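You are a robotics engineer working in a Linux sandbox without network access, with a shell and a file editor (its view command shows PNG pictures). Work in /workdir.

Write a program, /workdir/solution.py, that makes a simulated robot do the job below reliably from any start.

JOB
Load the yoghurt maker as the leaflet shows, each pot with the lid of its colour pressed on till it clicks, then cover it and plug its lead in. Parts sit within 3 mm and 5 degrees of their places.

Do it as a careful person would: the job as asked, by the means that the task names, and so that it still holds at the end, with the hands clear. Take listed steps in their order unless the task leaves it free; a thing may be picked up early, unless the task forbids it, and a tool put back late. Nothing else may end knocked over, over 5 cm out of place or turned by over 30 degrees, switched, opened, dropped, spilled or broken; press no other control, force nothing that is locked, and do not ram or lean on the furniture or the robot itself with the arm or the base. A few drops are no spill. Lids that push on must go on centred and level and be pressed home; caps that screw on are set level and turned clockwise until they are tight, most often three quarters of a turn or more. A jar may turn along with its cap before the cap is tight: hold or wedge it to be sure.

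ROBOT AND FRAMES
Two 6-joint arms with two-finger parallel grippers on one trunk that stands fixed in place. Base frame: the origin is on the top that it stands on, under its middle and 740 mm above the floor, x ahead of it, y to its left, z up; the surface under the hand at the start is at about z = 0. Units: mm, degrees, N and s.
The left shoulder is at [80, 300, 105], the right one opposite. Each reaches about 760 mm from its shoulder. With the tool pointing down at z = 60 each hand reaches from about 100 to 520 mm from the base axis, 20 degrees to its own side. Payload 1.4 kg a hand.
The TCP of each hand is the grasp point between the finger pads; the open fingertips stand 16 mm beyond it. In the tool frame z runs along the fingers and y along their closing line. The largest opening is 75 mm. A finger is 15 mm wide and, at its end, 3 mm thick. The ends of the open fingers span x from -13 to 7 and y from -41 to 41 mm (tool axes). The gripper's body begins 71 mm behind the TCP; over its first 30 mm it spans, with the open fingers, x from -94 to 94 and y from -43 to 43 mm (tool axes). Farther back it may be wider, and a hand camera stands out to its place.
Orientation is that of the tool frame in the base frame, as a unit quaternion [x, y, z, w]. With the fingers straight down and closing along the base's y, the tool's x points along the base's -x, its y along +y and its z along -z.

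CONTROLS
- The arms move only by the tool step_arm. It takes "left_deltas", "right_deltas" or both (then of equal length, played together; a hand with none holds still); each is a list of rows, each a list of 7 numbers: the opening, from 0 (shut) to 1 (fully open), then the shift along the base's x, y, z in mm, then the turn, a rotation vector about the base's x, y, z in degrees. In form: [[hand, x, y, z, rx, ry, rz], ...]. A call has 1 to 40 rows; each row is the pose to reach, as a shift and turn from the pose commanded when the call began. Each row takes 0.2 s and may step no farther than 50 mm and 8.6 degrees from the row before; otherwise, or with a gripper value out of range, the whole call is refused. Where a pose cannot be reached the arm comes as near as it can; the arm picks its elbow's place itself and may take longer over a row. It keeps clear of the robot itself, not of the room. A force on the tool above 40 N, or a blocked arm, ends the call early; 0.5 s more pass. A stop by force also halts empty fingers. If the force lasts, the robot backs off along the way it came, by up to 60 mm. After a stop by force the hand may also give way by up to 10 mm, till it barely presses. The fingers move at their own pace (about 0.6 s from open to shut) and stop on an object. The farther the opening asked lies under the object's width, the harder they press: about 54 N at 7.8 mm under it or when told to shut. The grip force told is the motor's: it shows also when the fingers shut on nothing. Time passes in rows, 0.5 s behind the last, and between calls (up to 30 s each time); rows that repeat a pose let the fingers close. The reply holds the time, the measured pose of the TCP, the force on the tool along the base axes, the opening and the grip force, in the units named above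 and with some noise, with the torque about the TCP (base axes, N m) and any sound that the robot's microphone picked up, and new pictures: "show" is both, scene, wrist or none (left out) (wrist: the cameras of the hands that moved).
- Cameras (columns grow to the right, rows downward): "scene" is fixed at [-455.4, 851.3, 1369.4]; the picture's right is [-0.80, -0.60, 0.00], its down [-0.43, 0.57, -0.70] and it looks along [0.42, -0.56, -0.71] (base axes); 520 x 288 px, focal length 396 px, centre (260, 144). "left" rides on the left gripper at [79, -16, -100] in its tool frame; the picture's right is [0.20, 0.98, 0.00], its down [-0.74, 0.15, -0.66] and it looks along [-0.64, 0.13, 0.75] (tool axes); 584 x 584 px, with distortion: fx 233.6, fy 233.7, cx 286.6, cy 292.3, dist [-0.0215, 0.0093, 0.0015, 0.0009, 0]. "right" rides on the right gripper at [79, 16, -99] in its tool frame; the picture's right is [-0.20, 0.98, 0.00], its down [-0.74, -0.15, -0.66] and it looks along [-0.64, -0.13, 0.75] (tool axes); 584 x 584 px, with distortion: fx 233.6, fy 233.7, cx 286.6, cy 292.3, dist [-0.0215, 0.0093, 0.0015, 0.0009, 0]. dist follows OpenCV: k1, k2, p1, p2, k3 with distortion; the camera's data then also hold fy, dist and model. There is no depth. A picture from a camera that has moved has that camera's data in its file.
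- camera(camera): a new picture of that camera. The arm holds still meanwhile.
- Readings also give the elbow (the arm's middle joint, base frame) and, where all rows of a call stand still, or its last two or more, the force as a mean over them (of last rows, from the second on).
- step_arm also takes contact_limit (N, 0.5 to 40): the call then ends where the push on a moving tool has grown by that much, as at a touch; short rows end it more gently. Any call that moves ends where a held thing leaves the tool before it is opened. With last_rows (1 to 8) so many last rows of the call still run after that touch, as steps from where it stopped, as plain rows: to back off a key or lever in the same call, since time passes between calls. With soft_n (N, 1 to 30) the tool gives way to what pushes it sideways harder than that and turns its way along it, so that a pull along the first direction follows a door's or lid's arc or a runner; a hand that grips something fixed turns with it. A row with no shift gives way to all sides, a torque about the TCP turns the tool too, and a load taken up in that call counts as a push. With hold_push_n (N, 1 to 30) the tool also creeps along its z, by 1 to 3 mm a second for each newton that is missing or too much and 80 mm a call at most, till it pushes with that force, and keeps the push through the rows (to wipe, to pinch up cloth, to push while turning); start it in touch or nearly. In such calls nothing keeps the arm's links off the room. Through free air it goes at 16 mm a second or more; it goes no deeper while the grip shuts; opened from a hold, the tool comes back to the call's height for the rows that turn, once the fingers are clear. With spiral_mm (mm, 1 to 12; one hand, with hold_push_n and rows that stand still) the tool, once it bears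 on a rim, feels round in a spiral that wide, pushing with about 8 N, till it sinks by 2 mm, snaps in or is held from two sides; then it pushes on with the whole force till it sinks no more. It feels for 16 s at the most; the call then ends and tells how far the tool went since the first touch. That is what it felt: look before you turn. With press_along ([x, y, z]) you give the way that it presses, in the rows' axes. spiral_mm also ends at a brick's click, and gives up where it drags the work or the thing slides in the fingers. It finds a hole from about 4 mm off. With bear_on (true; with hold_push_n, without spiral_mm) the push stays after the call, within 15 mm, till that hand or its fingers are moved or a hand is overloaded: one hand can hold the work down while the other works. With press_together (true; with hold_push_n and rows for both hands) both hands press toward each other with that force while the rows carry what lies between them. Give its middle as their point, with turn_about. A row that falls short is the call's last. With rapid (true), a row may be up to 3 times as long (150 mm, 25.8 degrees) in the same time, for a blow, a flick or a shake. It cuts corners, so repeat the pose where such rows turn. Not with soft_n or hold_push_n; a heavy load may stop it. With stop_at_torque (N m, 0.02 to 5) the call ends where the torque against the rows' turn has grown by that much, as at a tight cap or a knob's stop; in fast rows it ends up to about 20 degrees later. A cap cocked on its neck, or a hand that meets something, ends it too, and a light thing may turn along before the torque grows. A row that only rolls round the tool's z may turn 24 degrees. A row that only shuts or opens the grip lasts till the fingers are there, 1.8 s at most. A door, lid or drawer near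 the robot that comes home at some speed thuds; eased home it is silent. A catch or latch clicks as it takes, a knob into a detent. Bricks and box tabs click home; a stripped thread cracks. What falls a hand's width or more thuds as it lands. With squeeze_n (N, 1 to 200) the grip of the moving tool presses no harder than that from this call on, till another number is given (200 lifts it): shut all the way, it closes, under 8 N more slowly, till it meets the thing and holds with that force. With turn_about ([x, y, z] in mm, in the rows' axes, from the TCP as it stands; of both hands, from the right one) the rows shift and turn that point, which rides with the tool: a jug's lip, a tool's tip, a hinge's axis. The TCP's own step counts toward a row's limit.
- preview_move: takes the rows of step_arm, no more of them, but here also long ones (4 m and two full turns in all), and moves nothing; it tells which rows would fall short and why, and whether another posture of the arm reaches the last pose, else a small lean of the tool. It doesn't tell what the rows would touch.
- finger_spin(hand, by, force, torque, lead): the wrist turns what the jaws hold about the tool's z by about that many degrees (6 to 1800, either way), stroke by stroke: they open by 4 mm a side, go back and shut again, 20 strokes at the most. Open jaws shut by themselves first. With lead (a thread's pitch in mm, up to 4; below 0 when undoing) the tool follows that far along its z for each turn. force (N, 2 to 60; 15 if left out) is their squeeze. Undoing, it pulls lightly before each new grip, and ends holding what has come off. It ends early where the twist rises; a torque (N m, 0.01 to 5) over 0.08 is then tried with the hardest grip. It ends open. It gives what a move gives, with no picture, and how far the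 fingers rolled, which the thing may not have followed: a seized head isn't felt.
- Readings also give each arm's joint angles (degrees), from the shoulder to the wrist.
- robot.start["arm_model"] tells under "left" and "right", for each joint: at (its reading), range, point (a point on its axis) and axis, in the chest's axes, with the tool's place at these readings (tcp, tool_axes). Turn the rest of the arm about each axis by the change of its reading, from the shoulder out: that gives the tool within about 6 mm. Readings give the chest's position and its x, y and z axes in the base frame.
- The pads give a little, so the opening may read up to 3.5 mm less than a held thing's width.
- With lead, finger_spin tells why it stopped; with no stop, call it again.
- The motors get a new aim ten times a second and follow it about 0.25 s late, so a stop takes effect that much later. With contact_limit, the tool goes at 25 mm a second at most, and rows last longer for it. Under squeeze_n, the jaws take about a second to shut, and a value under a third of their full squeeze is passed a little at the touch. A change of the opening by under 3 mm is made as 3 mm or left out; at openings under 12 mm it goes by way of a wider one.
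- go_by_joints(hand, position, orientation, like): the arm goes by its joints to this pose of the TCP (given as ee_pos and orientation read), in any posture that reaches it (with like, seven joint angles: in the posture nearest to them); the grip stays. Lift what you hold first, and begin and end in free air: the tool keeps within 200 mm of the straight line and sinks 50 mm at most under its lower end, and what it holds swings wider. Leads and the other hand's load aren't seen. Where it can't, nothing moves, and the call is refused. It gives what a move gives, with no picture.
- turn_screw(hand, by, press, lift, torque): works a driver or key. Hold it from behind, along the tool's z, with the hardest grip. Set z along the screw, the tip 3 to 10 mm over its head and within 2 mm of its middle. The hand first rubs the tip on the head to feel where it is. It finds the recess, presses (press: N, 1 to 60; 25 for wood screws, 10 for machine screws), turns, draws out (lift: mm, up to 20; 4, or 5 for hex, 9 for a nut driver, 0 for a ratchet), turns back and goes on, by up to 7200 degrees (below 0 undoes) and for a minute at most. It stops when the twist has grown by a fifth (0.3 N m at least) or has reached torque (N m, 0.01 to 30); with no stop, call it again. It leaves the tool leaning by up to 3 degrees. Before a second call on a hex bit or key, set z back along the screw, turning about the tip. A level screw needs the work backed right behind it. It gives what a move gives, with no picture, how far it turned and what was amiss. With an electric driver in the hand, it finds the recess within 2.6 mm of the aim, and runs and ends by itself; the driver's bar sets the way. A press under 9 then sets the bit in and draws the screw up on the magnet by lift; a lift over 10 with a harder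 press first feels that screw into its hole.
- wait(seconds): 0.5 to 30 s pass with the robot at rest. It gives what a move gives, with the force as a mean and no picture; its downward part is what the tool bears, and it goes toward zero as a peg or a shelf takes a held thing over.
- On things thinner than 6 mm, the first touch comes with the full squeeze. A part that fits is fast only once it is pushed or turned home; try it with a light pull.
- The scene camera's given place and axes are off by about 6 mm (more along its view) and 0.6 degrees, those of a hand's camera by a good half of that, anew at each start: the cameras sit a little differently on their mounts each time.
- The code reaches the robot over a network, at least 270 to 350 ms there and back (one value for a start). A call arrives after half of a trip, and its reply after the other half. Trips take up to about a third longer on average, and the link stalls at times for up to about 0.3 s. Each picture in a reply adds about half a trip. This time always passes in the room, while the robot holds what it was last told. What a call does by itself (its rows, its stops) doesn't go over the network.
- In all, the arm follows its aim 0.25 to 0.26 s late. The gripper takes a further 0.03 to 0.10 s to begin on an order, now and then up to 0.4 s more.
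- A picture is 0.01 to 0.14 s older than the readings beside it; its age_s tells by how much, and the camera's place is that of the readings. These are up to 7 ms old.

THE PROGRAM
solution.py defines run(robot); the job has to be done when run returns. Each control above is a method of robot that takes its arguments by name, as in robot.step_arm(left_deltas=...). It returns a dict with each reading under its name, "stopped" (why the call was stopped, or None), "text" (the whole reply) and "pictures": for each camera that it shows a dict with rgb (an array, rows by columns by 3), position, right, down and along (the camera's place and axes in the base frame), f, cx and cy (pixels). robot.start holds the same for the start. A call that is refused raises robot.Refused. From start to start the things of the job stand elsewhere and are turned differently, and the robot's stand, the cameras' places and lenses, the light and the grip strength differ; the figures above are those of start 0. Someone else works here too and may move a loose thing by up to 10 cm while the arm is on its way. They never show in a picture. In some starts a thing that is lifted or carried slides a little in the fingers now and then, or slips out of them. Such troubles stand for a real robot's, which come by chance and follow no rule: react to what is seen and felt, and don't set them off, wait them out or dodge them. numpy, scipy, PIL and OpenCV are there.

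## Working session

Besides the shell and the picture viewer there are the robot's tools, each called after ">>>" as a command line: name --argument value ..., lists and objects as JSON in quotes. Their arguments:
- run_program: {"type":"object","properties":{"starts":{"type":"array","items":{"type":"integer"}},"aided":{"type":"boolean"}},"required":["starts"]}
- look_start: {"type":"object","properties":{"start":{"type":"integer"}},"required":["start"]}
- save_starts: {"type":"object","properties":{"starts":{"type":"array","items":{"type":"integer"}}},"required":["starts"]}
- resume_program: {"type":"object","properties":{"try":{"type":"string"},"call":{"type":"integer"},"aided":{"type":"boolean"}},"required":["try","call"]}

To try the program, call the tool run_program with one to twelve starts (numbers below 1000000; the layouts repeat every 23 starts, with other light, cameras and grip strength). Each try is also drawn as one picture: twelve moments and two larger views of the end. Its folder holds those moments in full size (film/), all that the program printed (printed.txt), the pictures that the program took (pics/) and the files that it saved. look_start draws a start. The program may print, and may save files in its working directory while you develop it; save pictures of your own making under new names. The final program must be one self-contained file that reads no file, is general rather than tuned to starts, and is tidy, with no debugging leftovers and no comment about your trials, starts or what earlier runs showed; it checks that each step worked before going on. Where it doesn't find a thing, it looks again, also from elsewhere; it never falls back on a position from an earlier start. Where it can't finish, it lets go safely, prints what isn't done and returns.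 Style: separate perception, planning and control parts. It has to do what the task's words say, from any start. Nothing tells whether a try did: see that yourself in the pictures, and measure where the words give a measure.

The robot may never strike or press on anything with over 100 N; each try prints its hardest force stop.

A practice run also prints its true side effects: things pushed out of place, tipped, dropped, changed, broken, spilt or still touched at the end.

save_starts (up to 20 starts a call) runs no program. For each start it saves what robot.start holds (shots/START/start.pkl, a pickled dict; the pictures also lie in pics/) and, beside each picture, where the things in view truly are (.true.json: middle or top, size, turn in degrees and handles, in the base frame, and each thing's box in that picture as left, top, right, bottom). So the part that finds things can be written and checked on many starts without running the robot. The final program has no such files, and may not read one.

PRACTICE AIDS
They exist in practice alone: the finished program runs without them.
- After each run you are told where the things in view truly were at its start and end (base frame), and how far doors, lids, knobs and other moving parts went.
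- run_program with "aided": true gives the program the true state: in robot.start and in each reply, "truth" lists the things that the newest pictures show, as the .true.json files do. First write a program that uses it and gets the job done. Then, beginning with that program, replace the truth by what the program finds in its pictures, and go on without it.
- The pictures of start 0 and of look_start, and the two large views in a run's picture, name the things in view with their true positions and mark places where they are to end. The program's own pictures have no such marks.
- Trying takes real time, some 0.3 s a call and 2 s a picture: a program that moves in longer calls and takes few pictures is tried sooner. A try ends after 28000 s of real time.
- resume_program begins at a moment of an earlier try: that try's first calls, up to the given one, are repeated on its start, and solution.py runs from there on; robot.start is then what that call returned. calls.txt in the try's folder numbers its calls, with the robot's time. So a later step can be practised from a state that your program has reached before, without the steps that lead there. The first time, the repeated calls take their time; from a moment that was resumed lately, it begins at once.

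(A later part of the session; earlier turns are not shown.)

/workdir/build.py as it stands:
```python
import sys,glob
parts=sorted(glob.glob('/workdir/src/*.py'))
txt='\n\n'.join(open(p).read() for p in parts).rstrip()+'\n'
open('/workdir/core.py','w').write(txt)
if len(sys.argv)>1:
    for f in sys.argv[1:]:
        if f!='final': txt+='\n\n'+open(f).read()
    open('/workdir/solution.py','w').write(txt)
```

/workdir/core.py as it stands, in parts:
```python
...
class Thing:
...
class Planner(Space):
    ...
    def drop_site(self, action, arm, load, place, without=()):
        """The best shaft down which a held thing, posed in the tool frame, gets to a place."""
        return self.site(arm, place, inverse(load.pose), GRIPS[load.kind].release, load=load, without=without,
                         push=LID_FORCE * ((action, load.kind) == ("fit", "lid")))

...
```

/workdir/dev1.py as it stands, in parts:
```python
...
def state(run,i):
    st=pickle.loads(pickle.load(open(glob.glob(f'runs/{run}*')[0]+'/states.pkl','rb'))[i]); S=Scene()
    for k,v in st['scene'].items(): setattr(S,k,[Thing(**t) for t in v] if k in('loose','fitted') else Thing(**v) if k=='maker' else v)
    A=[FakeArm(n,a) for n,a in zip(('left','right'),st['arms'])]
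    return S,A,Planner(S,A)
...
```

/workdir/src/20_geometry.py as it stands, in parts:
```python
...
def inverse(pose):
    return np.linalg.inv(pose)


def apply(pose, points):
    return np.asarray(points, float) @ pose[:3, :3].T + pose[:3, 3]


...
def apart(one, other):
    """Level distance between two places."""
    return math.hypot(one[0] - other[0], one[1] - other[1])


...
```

>>> run_program --starts '[120,121,122,123,124,125,126,127,128,129]' --aided true

```text
start 120: the program ran to its end; ended at 1253 s after 668 calls; force stops 0; side effects: none; picture: runs/074_start120/film.png
truly, at the start (base frame, mm): yoghurt maker middle [352.0, -292.0, 26.0], turned -90.0 degrees; plain yoghurt pot middle [532.0, -361.0, 32.0], turned -27.0 degrees; damson yoghurt pot middle [90.0, -455.0, 32.0], turned 109.0 degrees; quince yoghurt pot middle [362.0, -486.0, 32.0], turned 130.0 degrees; damson yoghurt pot middle [429.0, -604.0, 32.0], turned -25.0 degrees; quince yoghurt pot middle [523.0, -482.0, 32.0], turned 93.0 degrees; damson yoghurt pot middle [256.0, -715.0, 32.0], turned 170.0 degrees; clear cover middle [533.0, 70.0, 42.0], turned -94.0 degrees; white pot lid middle [163.0, 35.0, 8.0], turned -141.0 degrees; purple pot lid middle [197.0, 155.0, 8.0], turned -84.0 degrees; yellow pot lid middle [162.0, -85.0, 8.0], turned 109.0 degrees; purple pot lid middle [261.0, 60.0, 8.0], turned -77.0 degrees; yellow pot lid middle [218.0, -563.0, 8.0], turned 150.0 degrees; purple pot lid middle [292.0, 223.0, 8.0], turned 158.0 degrees; yellow pot lid middle [338.0, 116.0, 8.0], turned -88.0 degrees; lead plug middle [277.0, -120.0, 8.0], turned 90.0 degrees
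truly, at the end (base frame, mm): yoghurt maker middle [353.0, -293.0, 26.0], turned -90.0 degrees; damson yoghurt pot middle [355.0, -371.0, 56.0], turned -34.0 degrees; quince yoghurt pot middle [292.0, -335.0, 56.0], turned 121.0 degrees; clear cover middle [357.0, -300.0, 86.0], turned -134.0 degrees; purple pot lid middle [355.0, -371.0, 84.0], turned 175.0 degrees; yellow pot lid middle [292.0, -335.0, 84.0], turned -143.0 degrees; yellow pot lid middle [417.0, -335.0, 84.0], turned -152.0 degrees
426 lid_pot ('purple', 6) the right arm was stopped
The maker is loaded, covered and plugged in.
calls 668 time 1252.9 cpu 141

start 121: the program ran to its end; ended at 1349 s after 709 calls; force stops 0; side effects: none; picture: runs/074_start121/film.png
truly, at the start (base frame, mm): yoghurt maker middle [251.0, -349.0, 26.0], turned 4.0 degrees; plain yoghurt pot middle [519.0, -483.0, 32.0], turned -106.0 degrees; damson yoghurt pot middle [400.0, -583.0, 32.0], turned 59.0 degrees; quince yoghurt pot middle [76.0, -630.0, 32.0], turned 101.0 degrees; damson yoghurt pot middle [443.0, -339.0, 32.0], turned -161.0 degrees; quince yoghurt pot middle [78.0, -534.0, 32.0], turned 92.0 degrees; damson yoghurt pot middle [537.0, -594.0, 32.0], turned -151.0 degrees; quince yoghurt pot middle [296.0, -528.0, 32.0], turned -86.0 degrees; clear cover middle [513.0, 72.0, 42.0], turned -85.0 degrees; white pot lid middle [317.0, 225.0, 8.0], turned -96.0 degrees; purple pot lid middle [257.0, 79.0, 8.0], turned -85.0 degrees; yellow pot lid middle [346.0, 120.0, 8.0], turned 19.0 degrees; purple pot lid middle [75.0, 100.0, 8.0], turned 120.0 degrees; yellow pot lid middle [403.0, -679.0, 8.0], turned 48.0 degrees; yellow pot lid middle [56.0, -102.0, 8.0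], turned -35.0 degrees; cactus middle [645.0, 290.0, 81.0], turned -56.0 degrees
truly, at the end (base frame, mm): yoghurt maker middle [273.0, -341.0, 26.0], turned -99.0 degrees; plain yoghurt pot middle [274.0, -348.0, 56.0], turned -97.0 degrees; damson yoghurt pot middle [263.0, -419.0, 56.0], turned 38.0 degrees; quince yoghurt pot middle [207.0, -376.0, 56.0], turned 131.0 degrees; damson yoghurt pot middle [218.0, -304.0, 56.0], turned -177.0 degrees; quince yoghurt pot middle [330.0, -394.0, 56.0], turned -46.0 degrees; clear cover middle [276.0, -349.0, 86.0], turned -136.0 degrees; white pot lid middle [274.0, -348.0, 84.0], turned 127.0 degrees; purple pot lid middle [218.0, -304.0, 84.0], turned -160.0 degrees; yellow pot lid middle [207.0, -376.0, 84.0], turned 39.0 degrees; purple pot lid middle [263.0, -419.0, 84.0], turned 38.0 degrees; yellow pot lid middle [330.0, -394.0, 84.0], turned -69.0 degrees
The maker is loaded, covered and plugged in.
calls 709 time 1349.0 cpu 155

start 122: the program ran to its end; ended at 2436 s after 1349 calls; force stops 0; side effects: none; picture: runs/074_start122/film.png
truly, at the start (base frame, mm): yoghurt maker middle [396.0, 180.0, 26.0], turned -135.0 degrees; plain yoghurt pot middle [318.0, -160.0, 32.0], turned -103.0 degrees; damson yoghurt pot middle [184.0, 212.0, 32.0], turned 165.0 degrees; quince yoghurt pot middle [221.0, 94.0, 32.0], turned -159.0 degrees; damson yoghurt pot middle [86.0, -82.0, 32.0], turned -55.0 degrees; quince yoghurt pot middle [29.0, 103.0, 32.0], turned 154.0 degrees; damson yoghurt pot middle [195.0, -1.0, 32.0], turned -28.0 degrees; quince yoghurt pot middle [304.0, -29.0, 32.0], turned -100.0 degrees; clear cover middle [752.0, 298.0, 42.0], turned -136.0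 degrees; white pot lid middle [540.0, 694.0, 8.0], turned -22.0 degrees; purple pot lid middle [593.0, 391.0, 8.0], turned 68.0 degrees; yellow pot lid middle [318.0, 345.0, 8.0], turned -51.0 degrees; purple pot lid middle [651.0, 505.0, 8.0], turned 123.0 degrees; yellow pot lid middle [390.0, -78.0, 8.0], turned -95.0 degrees; purple pot lid middle [592.0, 104.0, 8.0], turned -11.0 degrees; yellow pot lid middle [471.0, 499.0, 8.0], turned 29.0 degrees
truly, at the end (base frame, mm): yoghurt maker middle [396.0, 180.0, 26.0], turned -135.0 degrees; damson yoghurt pot middle [374.0, 244.0, 56.0], turned 127.0 degrees; quince yoghurt pot middle [444.0, 224.0, 56.0], turned -102.0 degrees; damson yoghurt pot middle [461.0, 154.0, 56.0], turned 25.0 degrees; quince yoghurt pot middle [322.0, 192.0, 56.0], turned -83.0 degrees; clear cover middle [394.0, 173.0, 86.0], turned -158.0 degrees; white pot lid middle [394.0, 173.0, 84.0], turned -98.0 degrees; purple pot lid middle [374.0, 244.0, 84.0], turned 17.0 degrees; yellow pot lid middle [322.0, 192.0, 84.0], turned -98.0 degrees; purple pot lid middle [461.0, 154.0, 84.0], turned 80.0 degrees; yellow pot lid middle [411.0, 104.0, 84.0], turned -90.0 degrees; purple pot lid middle [342.0, 123.0, 84.0], turned -39.0 degrees; yellow pot lid middle [444.0, 224.0, 84.0], turned 7.0 degrees; lead plug middle [497.0, 278.0, 23.0], turned 136.0 degrees; succulent middle [194.0, -435.0, 53.0], turned 3.0 degrees
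71 load_pot ('purple', 2) the purple pot is no longer where it was
813 lid_pot ('purple', 6) the lid could not be fetched
The maker is loaded, covered and plugged in.
calls 1349 time 2436.0 cpu 290

start 123: the program ran to its end; ended at 1762 s after 795 calls; force stops 0; side effects: none; picture: runs/074_start123/film.png
truly, at the start (base frame, mm): yoghurt maker middle [411.0, -295.0, 26.0], turned -176.0 degrees; plain yoghurt pot middle [533.0, -651.0, 32.0], turned -86.0 degrees; damson yoghurt pot middle [353.0, -511.0, 32.0], turned -98.0 degrees; quince yoghurt pot middle [403.0, -626.0, 32.0], turned -72.0 degrees; damson yoghurt pot middle [131.0, -606.0, 32.0], turned 72.0 degrees; quince yoghurt pot middle [243.0, -659.0, 32.0], turned 65.0 degrees; damson yoghurt pot middle [487.0, -574.0, 32.0], turned -94.0 degrees; quince yoghurt pot middle [452.0, -482.0, 32.0], turned -27.0 degrees; clear cover middle [511.0, 25.0, 42.0], turned -94.0 degrees; white pot lid middle [475.0, 211.0, 8.0], turned 138.0 degrees; purple pot lid middle [126.0, -206.0, 8.0], turned -84.0 degrees; yellow pot lid middle [175.0, -80.0, 8.0], turned -55.0 degrees; purple pot lid middle [340.0, 46.0, 8.0], turned -78.0 degrees; yellow pot lid middle [131.0, -399.0, 8.0], turned 96.0 degrees; purple pot lid middle [182.0, 90.0, 8.0], turned -15.0 degrees; yellow pot lid middle [344.0, 189.0, 8.0], turned 80.0 degrees
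truly, at the end (base frame, mm): yoghurt maker middle [403.0, -294.0, 26.0], turned -89.0 degrees; plain yoghurt pot middle [406.0, -301.0, 56.0], turned -47.0 degrees; damson yoghurt pot middle [342.0, -266.0, 56.0], turned -56.0 degrees; quince yoghurt pot middle [469.0, -337.0, 56.0], turned -33.0 degrees; damson yoghurt pot middle [469.0, -264.0, 56.0], turned 154.0 degrees; quince yoghurt pot middle [405.0, -230.0, 56.0], turned 125.0 degrees; damson yoghurt pot middle [407.0, -373.0, 56.0], turned -119.0 degrees; quince yoghurt pot middle [344.0, -337.0, 56.0], turned 5.0 degrees; clear cover middle [406.0, -300.0, 86.0], turned -131.0 degrees; white pot lid middle [406.0, -301.0, 84.0], turned 17.0 degrees; purple pot lid middle [469.0, -264.0, 84.0], turned -103.0 degrees; yellow pot lid middle [405.0, -230.0, 84.0], turned -122.0 degrees; purple pot lid middle [407.0, -373.0, 84.0], turned -126.0 degrees; yellow pot lid middle [469.0, -337.0, 84.0], turned 93.0 degrees; purple pot lid middle [342.0, -266.0, 84.0], turned -82.0 degrees; yellow pot lid middle [344.0, -337.0, 84.0], turned 26.0 degrees
The maker is loaded, covered and plugged in.
calls 795 time 1761.5 cpu 424

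start 124: the program ran to its end; ended at 1490 s after 790 calls; force stops 0; side effects: none; picture: runs/074_start124/film.png
truly, at the start (base frame, mm): yoghurt maker middle [396.0, 110.0, 26.0], turned -135.0 degrees; plain yoghurt pot middle [109.0, 110.0, 32.0], turned -56.0 degrees; damson yoghurt pot middle [291.0, -62.0, 32.0], turned 173.0 degrees; quince yoghurt pot middle [222.0, 211.0, 32.0], turned 41.0 degrees; damson yoghurt pot middle [514.0, -17.0, 32.0], turned -114.0 degrees; quince yoghurt pot middle [138.0, 5.0, 32.0], turned -174.0 degrees; damson yoghurt pot middle [196.0, -99.0, 32.0], turned -152.0 degrees; quince yoghurt pot middle [49.0, -88.0, 32.0], turned -69.0 degrees; clear cover middle [769.0, 231.0, 42.0], turned -129.0 degrees; white pot lid middle [323.0, 357.0, 8.0], turned 145.0 degrees; purple pot lid middle [579.0, 367.0, 8.0], turned -170.0 degrees; yellow pot lid middle [435.0, 488.0, 8.0], turned 160.0 degrees; purple pot lid middle [494.0, 588.0, 8.0], turned 84.0 degrees; yellow pot lid middle [331.0, -174.0, 8.0], turned 150.0 degrees; purple pot lid middle [664.0, 406.0, 8.0], turned 48.0 degrees; yellow pot lid middle [678.0, 576.0, 8.0], turned -106.0 degrees
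truly, at the end (base frame, mm): yoghurt maker middle [396.0, 109.0, 26.0], turned -135.0 degrees; quince yoghurt pot middle [323.0, 121.0, 56.0], turned 6.0 degrees; damson yoghurt pot middle [461.0, 84.0, 56.0], turned -107.0 degrees; quince yoghurt pot middle [442.0, 153.0, 56.0], turned -149.0 degrees; damson yoghurt pot middle [373.0, 173.0, 56.0], turned -119.0 degrees; clear cover middle [393.0, 103.0, 86.0], turned -156.0 degrees; white pot lid middle [392.0, 102.0, 84.0], turned 87.0 degrees; purple pot lid middle [341.0, 52.0, 84.0], turned 141.0 degrees; yellow pot lid middle [442.0, 153.0, 84.0], turned 82.0 degrees; purple pot lid middle [373.0, 173.0, 84.0], turned 13.0 degrees; yellow pot lid middle [323.0, 121.0, 84.0], turned -168.0 degrees; purple pot lid middle [461.0, 84.0, 84.0], turned -6.0 degrees; yellow pot lid middle [412.0, 32.0, 84.0], turned -169.0 degrees; lead plug middle [497.0, 207.0, 23.0], turned 136.0 degrees; succulent middle [194.0, -506.0, 53.0], turned 3.0 degrees
The maker is loaded, covered and plugged in.
calls 790 time 1489.4 cpu 153

start 125: the program ran to its end; ended at 1357 s after 731 calls; force stops 0; side effects: none; picture: runs/074_start125/film.png
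truly, at the start (base frame, mm): yoghurt maker middle [352.0, -292.0, 26.0], turned -90.0 degrees; plain yoghurt pot middle [152.0, -487.0, 32.0], turned 11.0 degrees; damson yoghurt pot middle [169.0, -310.0, 32.0], turned 91.0 degrees; quince yoghurt pot middle [407.0, -480.0, 32.0], turned 51.0 degrees; damson yoghurt pot middle [491.0, -627.0, 32.0], turned 115.0 degrees; quince yoghurt pot middle [74.0, -573.0, 32.0], turned -100.0 degrees; damson yoghurt pot middle [538.0, -536.0, 32.0], turned -105.0 degrees; quince yoghurt pot middle [548.0, -245.0, 32.0], turned 21.0 degrees; clear cover middle [521.0, 30.0, 42.0], turned -94.0 degrees; white pot lid middle [331.0, 276.0, 8.0], turned -127.0 degrees; purple pot lid middle [73.0, 136.0, 8.0], turned -176.0 degrees; purple pot lid middle [115.0, -45.0, 8.0], turned -66.0 degrees; yellow pot lid middle [267.0, -700.0, 8.0], turned -163.0 degrees; purple pot lid middle [138.0, -158.0, 8.0], turned 68.0 degrees; yellow pot lid middle [345.0, 91.0, 8.0], turned -96.0 degrees; cactus middle [645.0, 290.0, 81.0], turned -56.0 degrees
truly, at the end (base frame, mm): yoghurt maker middle [353.0, -293.0, 26.0], turned -90.0 degrees; plain yoghurt pot middle [356.0, -300.0, 56.0], turned 72.0 degrees; quince yoghurt pot middle [355.0, -229.0, 56.0], turned 77.0 degrees; damson yoghurt pot middle [354.0, -372.0, 56.0], turned 153.0 degrees; quince yoghurt pot middle [292.0, -335.0, 56.0], turned -9.0 degrees; quince yoghurt pot middle [418.0, -335.0, 56.0], turned 25.0 degrees; clear cover middle [356.0, -300.0, 86.0], turned -131.0 degrees; white pot lid middle [356.0, -300.0, 84.0], turned 170.0 degrees; purple pot lid middle [418.0, -264.0, 84.0], turned 73.0 degrees; yellow pot lid middle [355.0, -229.0, 84.0],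 turned -136.0 degrees; purple pot lid middle [293.0, -264.0, 84.0], turned -137.0 degrees; yellow pot lid middle [292.0, -335.0, 84.0], turned -95.0 degrees; purple pot lid middle [354.0, -372.0, 84.0], turned -2.0 degrees; yellow pot lid middle [418.0, -335.0, 84.0], turned -155.0 degrees
91 load_pot ('purple', 2) the purple pot has slipped out of the fingers
404 lid_pot ('purple', 2) the lid does not click
The maker is loaded, covered and plugged in.
calls 731 time 1356.7 cpu 174

start 126: the program ran to its end; ended at 1331 s after 690 calls; force stops 0; side effects: none; picture: runs/074_start126/film.png
truly, at the start (base frame, mm): yoghurt maker middle [352.0, -292.0, 26.0], turned -90.0 degrees; plain yoghurt pot middle [494.0, -510.0, 32.0], turned -171.0 degrees; damson yoghurt pot middle [286.0, -485.0, 32.0], turned 113.0 degrees; quince yoghurt pot middle [153.0, -444.0, 32.0], turned -16.0 degrees; damson yoghurt pot middle [583.0, -641.0, 32.0], turned 98.0 degrees; quince yoghurt pot middle [205.0, -616.0, 32.0], turned -87.0 degrees; damson yoghurt pot middle [372.0, -700.0, 32.0], turned 150.0 degrees; quince yoghurt pot middle [390.0, -547.0, 32.0], turned 150.0 degrees; clear cover middle [543.0, 47.0, 42.0], turned -90.0 degrees; white pot lid middle [298.0, 54.0, 8.0], turned -75.0 degrees; purple pot lid middle [257.0, 216.0, 8.0], turned 38.0 degrees; yellow pot lid middle [154.0, -120.0, 8.0], turned 151.0 degrees; purple pot lid middle [401.0, 245.0, 8.0], turned -167.0 degrees; yellow pot lid middle [88.0, -598.0, 8.0], turned 75.0 degrees; yellow pot lid middle [104.0, 56.0, 8.0], turned 72.0 degrees; cactus middle [645.0, 290.0, 81.0], turned -56.0 degrees
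truly, at the end (base frame, mm): yoghurt maker middle [353.0, -293.0, 26.0], turned -90.0 degrees; plain yoghurt pot middle [355.0, -300.0, 56.0], turned -145.0 degrees; damson yoghurt pot middle [418.0, -264.0, 56.0], turned 153.0 degrees; damson yoghurt pot middle [356.0, -372.0, 56.0], turned 73.0 degrees; quince yoghurt pot middle [292.0, -335.0, 56.0], turned -16.0 degrees; damson yoghurt pot middle [292.0, -264.0, 56.0], turned -149.0 degrees; quince yoghurt pot middle [355.0, -228.0, 56.0], turned -175.0 degrees; clear cover middle [356.0, -300.0, 86.0], turned -125.0 degrees; white pot lid middle [355.0, -300.0, 84.0], turned -131.0 degrees; purple pot lid middle [356.0, -372.0, 84.0], turned -30.0 degrees; yellow pot lid middle [292.0, -335.0, 84.0], turned 109.0 degrees; purple pot lid middle [418.0, -264.0, 84.0], turned 76.0 degrees; yellow pot lid middle [355.0, -228.0, 84.0], turned 158.0 degrees; purple pot lid middle [292.0, -264.0, 84.0], turned -134.0 degrees; yellow pot lid middle [416.0, -336.0, 84.0], turned -17.0 degrees; lead plug middle [355.0, -152.0, 23.0], turned -180.0 degrees
70 load_pot ('purple', 2) the purple pot is no longer where it was
The maker is loaded, covered and plugged in.
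calls 690 time 1331.2 cpu 170

start 127: the program ran to its end; ended at 1437 s after 760 calls; force stops 0; side effects: none; picture: runs/074_start127/film.png
truly, at the start (base frame, mm): yoghurt maker middle [375.0, 252.0, 26.0], turned 89.0 degrees; plain yoghurt pot middle [506.0, 68.0, 32.0], turned 91.0 degrees; damson yoghurt pot middle [174.0, 257.0, 32.0], turned 162.0 degrees; quince yoghurt pot middle [238.0, 43.0, 32.0], turned 152.0 degrees; damson yoghurt pot middle [393.0, 63.0, 32.0], turned -155.0 degrees; quince yoghurt pot middle [88.0, 137.0, 32.0], turned -119.0 degrees; damson yoghurt pot middle [416.0, -188.0, 32.0], turned -125.0 degrees; quince yoghurt pot middle [449.0, -20.0, 32.0], turned 91.0 degrees; clear cover middle [491.0, 586.0, 42.0], turned -87.0 degrees; white pot lid middle [233.0, 635.0, 8.0], turned -91.0 degrees; purple pot lid middle [208.0, 795.0, 8.0], turned -47.0 degrees; yellow pot lid middle [122.0, 501.0, 8.0], turned -63.0 degrees; purple pot lid middle [5.0, 604.0, 8.0], turned -144.0 degrees; yellow pot lid middle [120.0, -155.0, 8.0], turned 103.0 degrees; purple pot lid middle [298.0, 498.0, 8.0], turned -75.0 degrees; yellow pot lid middle [359.0, 792.0, 8.0], turned -147.0 degrees
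truly, at the end (base frame, mm): yoghurt maker middle [384.0, 273.0, 26.0], turned -57.0 degrees; plain yoghurt pot middle [391.0, 268.0, 56.0], turned 114.0 degrees; damson yoghurt pot middle [429.0, 207.0, 56.0], turned 136.0 degrees; damson yoghurt pot middle [318.0, 264.0, 56.0], turned -127.0 degrees; quince yoghurt pot middle [357.0, 205.0, 56.0], turned -84.0 degrees; damson yoghurt pot middle [423.0, 333.0, 56.0], turned -15.0 degrees; quince yoghurt pot middle [462.0, 271.0, 56.0], turned 85.0 degrees; clear cover middle [391.0, 269.0, 86.0], turned -128.0 degrees; white pot lid middle [391.0, 268.0, 84.0], turned -175.0 degrees; purple pot lid middle [423.0, 333.0, 84.0], turned -116.0 degrees; yellow pot lid middle [351.0, 328.0, 84.0], turned -164.0 degrees; purple pot lid middle [429.0, 207.0, 84.0], turned 99.0 degrees; yellow pot lid middle [357.0, 205.0, 84.0], turned -146.0 degrees; purple pot lid middle [318.0, 264.0, 84.0], turned -125.0 degrees; yellow pot lid middle [462.0, 271.0, 84.0], turned 119.0 degrees; lead plug middle [310.0, 393.0, 22.0], turned -146.0 degrees
368 load_pot ('yellow', 5) the yellow pot is no longer where it was
The maker is loaded, covered and plugged in.
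calls 760 time 1437.3 cpu 158

start 128: the program ran to its end; ended at 1654 s after 901 calls; force stops 0; side effects: none; picture: runs/074_start128/film.png
truly, at the start (base frame, mm): yoghurt maker middle [396.0, 180.0, 26.0], turned -135.0 degrees; plain yoghurt pot middle [109.0, -18.0, 32.0], turned 49.0 degrees; damson yoghurt pot middle [209.0, 76.0, 32.0], turned 75.0 degrees; quince yoghurt pot middle [287.0, -27.0, 32.0], turned -60.0 degrees; damson yoghurt pot middle [523.0, 57.0, 32.0], turned 28.0 degrees; quince yoghurt pot middle [95.0, 122.0, 32.0], turned 38.0 degrees; damson yoghurt pot middle [161.0, -87.0, 32.0], turned 83.0 degrees; quince yoghurt pot middle [351.0, -112.0, 32.0], turned -12.0 degrees; clear cover middle [784.0, 320.0, 42.0], turned -128.0 degrees; white pot lid middle [647.0, 422.0, 8.0], turned -139.0 degrees; purple pot lid middle [646.0, 613.0, 8.0], turned -18.0 degrees; yellow pot lid middle [466.0, 490.0, 8.0], turned -171.0 degrees; purple pot lid middle [279.0, 393.0, 8.0], turned -70.0 degrees; yellow pot lid middle [257.0, -162.0, 8.0], turned -117.0 degrees; purple pot lid middle [520.0, 403.0, 8.0], turned -116.0 degrees; yellow pot lid middle [706.0, 527.0, 8.0], turned 108.0 degrees
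truly, at the end (base frame, mm): yoghurt maker middle [396.0, 171.0, 26.0], turned -112.0 degrees; damson yoghurt pot middle [351.0, 221.0, 56.0], turned 115.0 degrees; damson yoghurt pot middle [368.0, 97.0, 56.0], turned 38.0 degrees; quince yoghurt pot middle [324.0, 154.0, 56.0], turned 54.0 degrees; damson yoghurt pot middle [468.0, 173.0, 56.0], turned 133.0 degrees; quince yoghurt pot middle [440.0, 107.0, 56.0], turned 16.0 degrees; clear cover middle [397.0, 163.0, 86.0], turned -151.0 degrees; white pot lid middle [396.0, 162.0, 84.0], turned -171.0 degrees; purple pot lid middle [468.0, 173.0, 84.0], turned -61.0 degrees; yellow pot lid middle [422.0, 230.0, 84.0], turned 139.0 degrees; purple pot lid middle [351.0, 221.0, 84.0], turned -106.0 degrees; yellow pot lid middle [324.0, 154.0, 84.0], turned -79.0 degrees; purple pot lid middle [368.0, 97.0, 84.0], turned -146.0 degrees; yellow pot lid middle [440.0, 107.0, 84.0], turned 126.0 degrees; lead plug middle [452.0, 300.0, 23.0], turned 158.0 degrees; succulent middle [194.0, -435.0, 53.0], turned 3.0 degrees
109 load_pot ('purple', 2) the purple pot is no longer where it was
The maker is loaded, covered and plugged in.
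calls 901 time 1654.0 cpu 189

start 129: the program ran to its end; ended at 1435 s after 761 calls; force stops 0; side effects: none; picture: runs/074_start129/film.png
truly, at the start (base frame, mm): yoghurt maker middle [396.0, 180.0, 26.0], turned -135.0 degrees; plain yoghurt pot middle [146.0, 33.0, 32.0], turned 18.0 degrees; damson yoghurt pot middle [274.0, 321.0, 32.0], turned -57.0 degrees; quince yoghurt pot middle [232.0, -117.0, 32.0], turned -51.0 degrees; damson yoghurt pot middle [349.0, -127.0, 32.0], turned 47.0 degrees; quince yoghurt pot middle [269.0, 56.0, 32.0], turned 51.0 degrees; damson yoghurt pot middle [148.0, 151.0, 32.0], turned -60.0 degrees; quince yoghurt pot middle [428.0, -35.0, 32.0], turned 15.0 degrees; clear cover middle [756.0, 323.0, 42.0], turned -118.0 degrees; white pot lid middle [628.0, 468.0, 8.0], turned -66.0 degrees; purple pot lid middle [676.0, 587.0, 8.0], turned 135.0 degrees; yellow pot lid middle [381.0, 400.0, 8.0], turned -35.0 degrees; purple pot lid middle [582.0, 642.0, 8.0], turned -78.0 degrees; yellow pot lid middle [99.0, -148.0, 8.0], turned -131.0 degrees; purple pot lid middle [351.0, 583.0, 8.0], turned 145.0 degrees; yellow pot lid middle [492.0, 522.0, 8.0], turned -113.0 degrees
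truly, at the end (base frame, mm): yoghurt maker middle [394.0, 182.0, 26.0], turned -129.0 degrees; plain yoghurt pot middle [392.0, 175.0, 56.0], turned 67.0 degrees; damson yoghurt pot middle [364.0, 241.0, 56.0], turned -104.0 degrees; quince yoghurt pot middle [435.0, 231.0, 56.0], turned 35.0 degrees; damson yoghurt pot middle [463.0, 163.0, 56.0], turned 85.0 degrees; quince yoghurt pot middle [319.0, 185.0, 56.0], turned 62.0 degrees; damson yoghurt pot middle [346.0, 119.0, 56.0], turned -65.0 degrees; quince yoghurt pot middle [417.0, 109.0, 56.0], turned 28.0 degrees; clear cover middle [392.0, 176.0, 86.0], turned -141.0 degrees; white pot lid middle [392.0, 175.0, 84.0], turned -118.0 degrees; purple pot lid middle [463.0, 163.0, 84.0], turned 71.0 degrees; yellow pot lid middle [435.0, 231.0, 84.0], turned -32.0 degrees; purple pot lid middle [346.0, 119.0, 84.0], turned -142.0 degrees; yellow pot lid middle [417.0, 109.0, 84.0], turned -60.0 degrees; purple pot lid middle [364.0, 241.0, 84.0], turned 60.0 degrees; yellow pot lid middle [319.0, 185.0, 84.0], turned -178.0 degrees
The maker is loaded, covered and plugged in.
calls 761 time 1435.3 cpu 130
```

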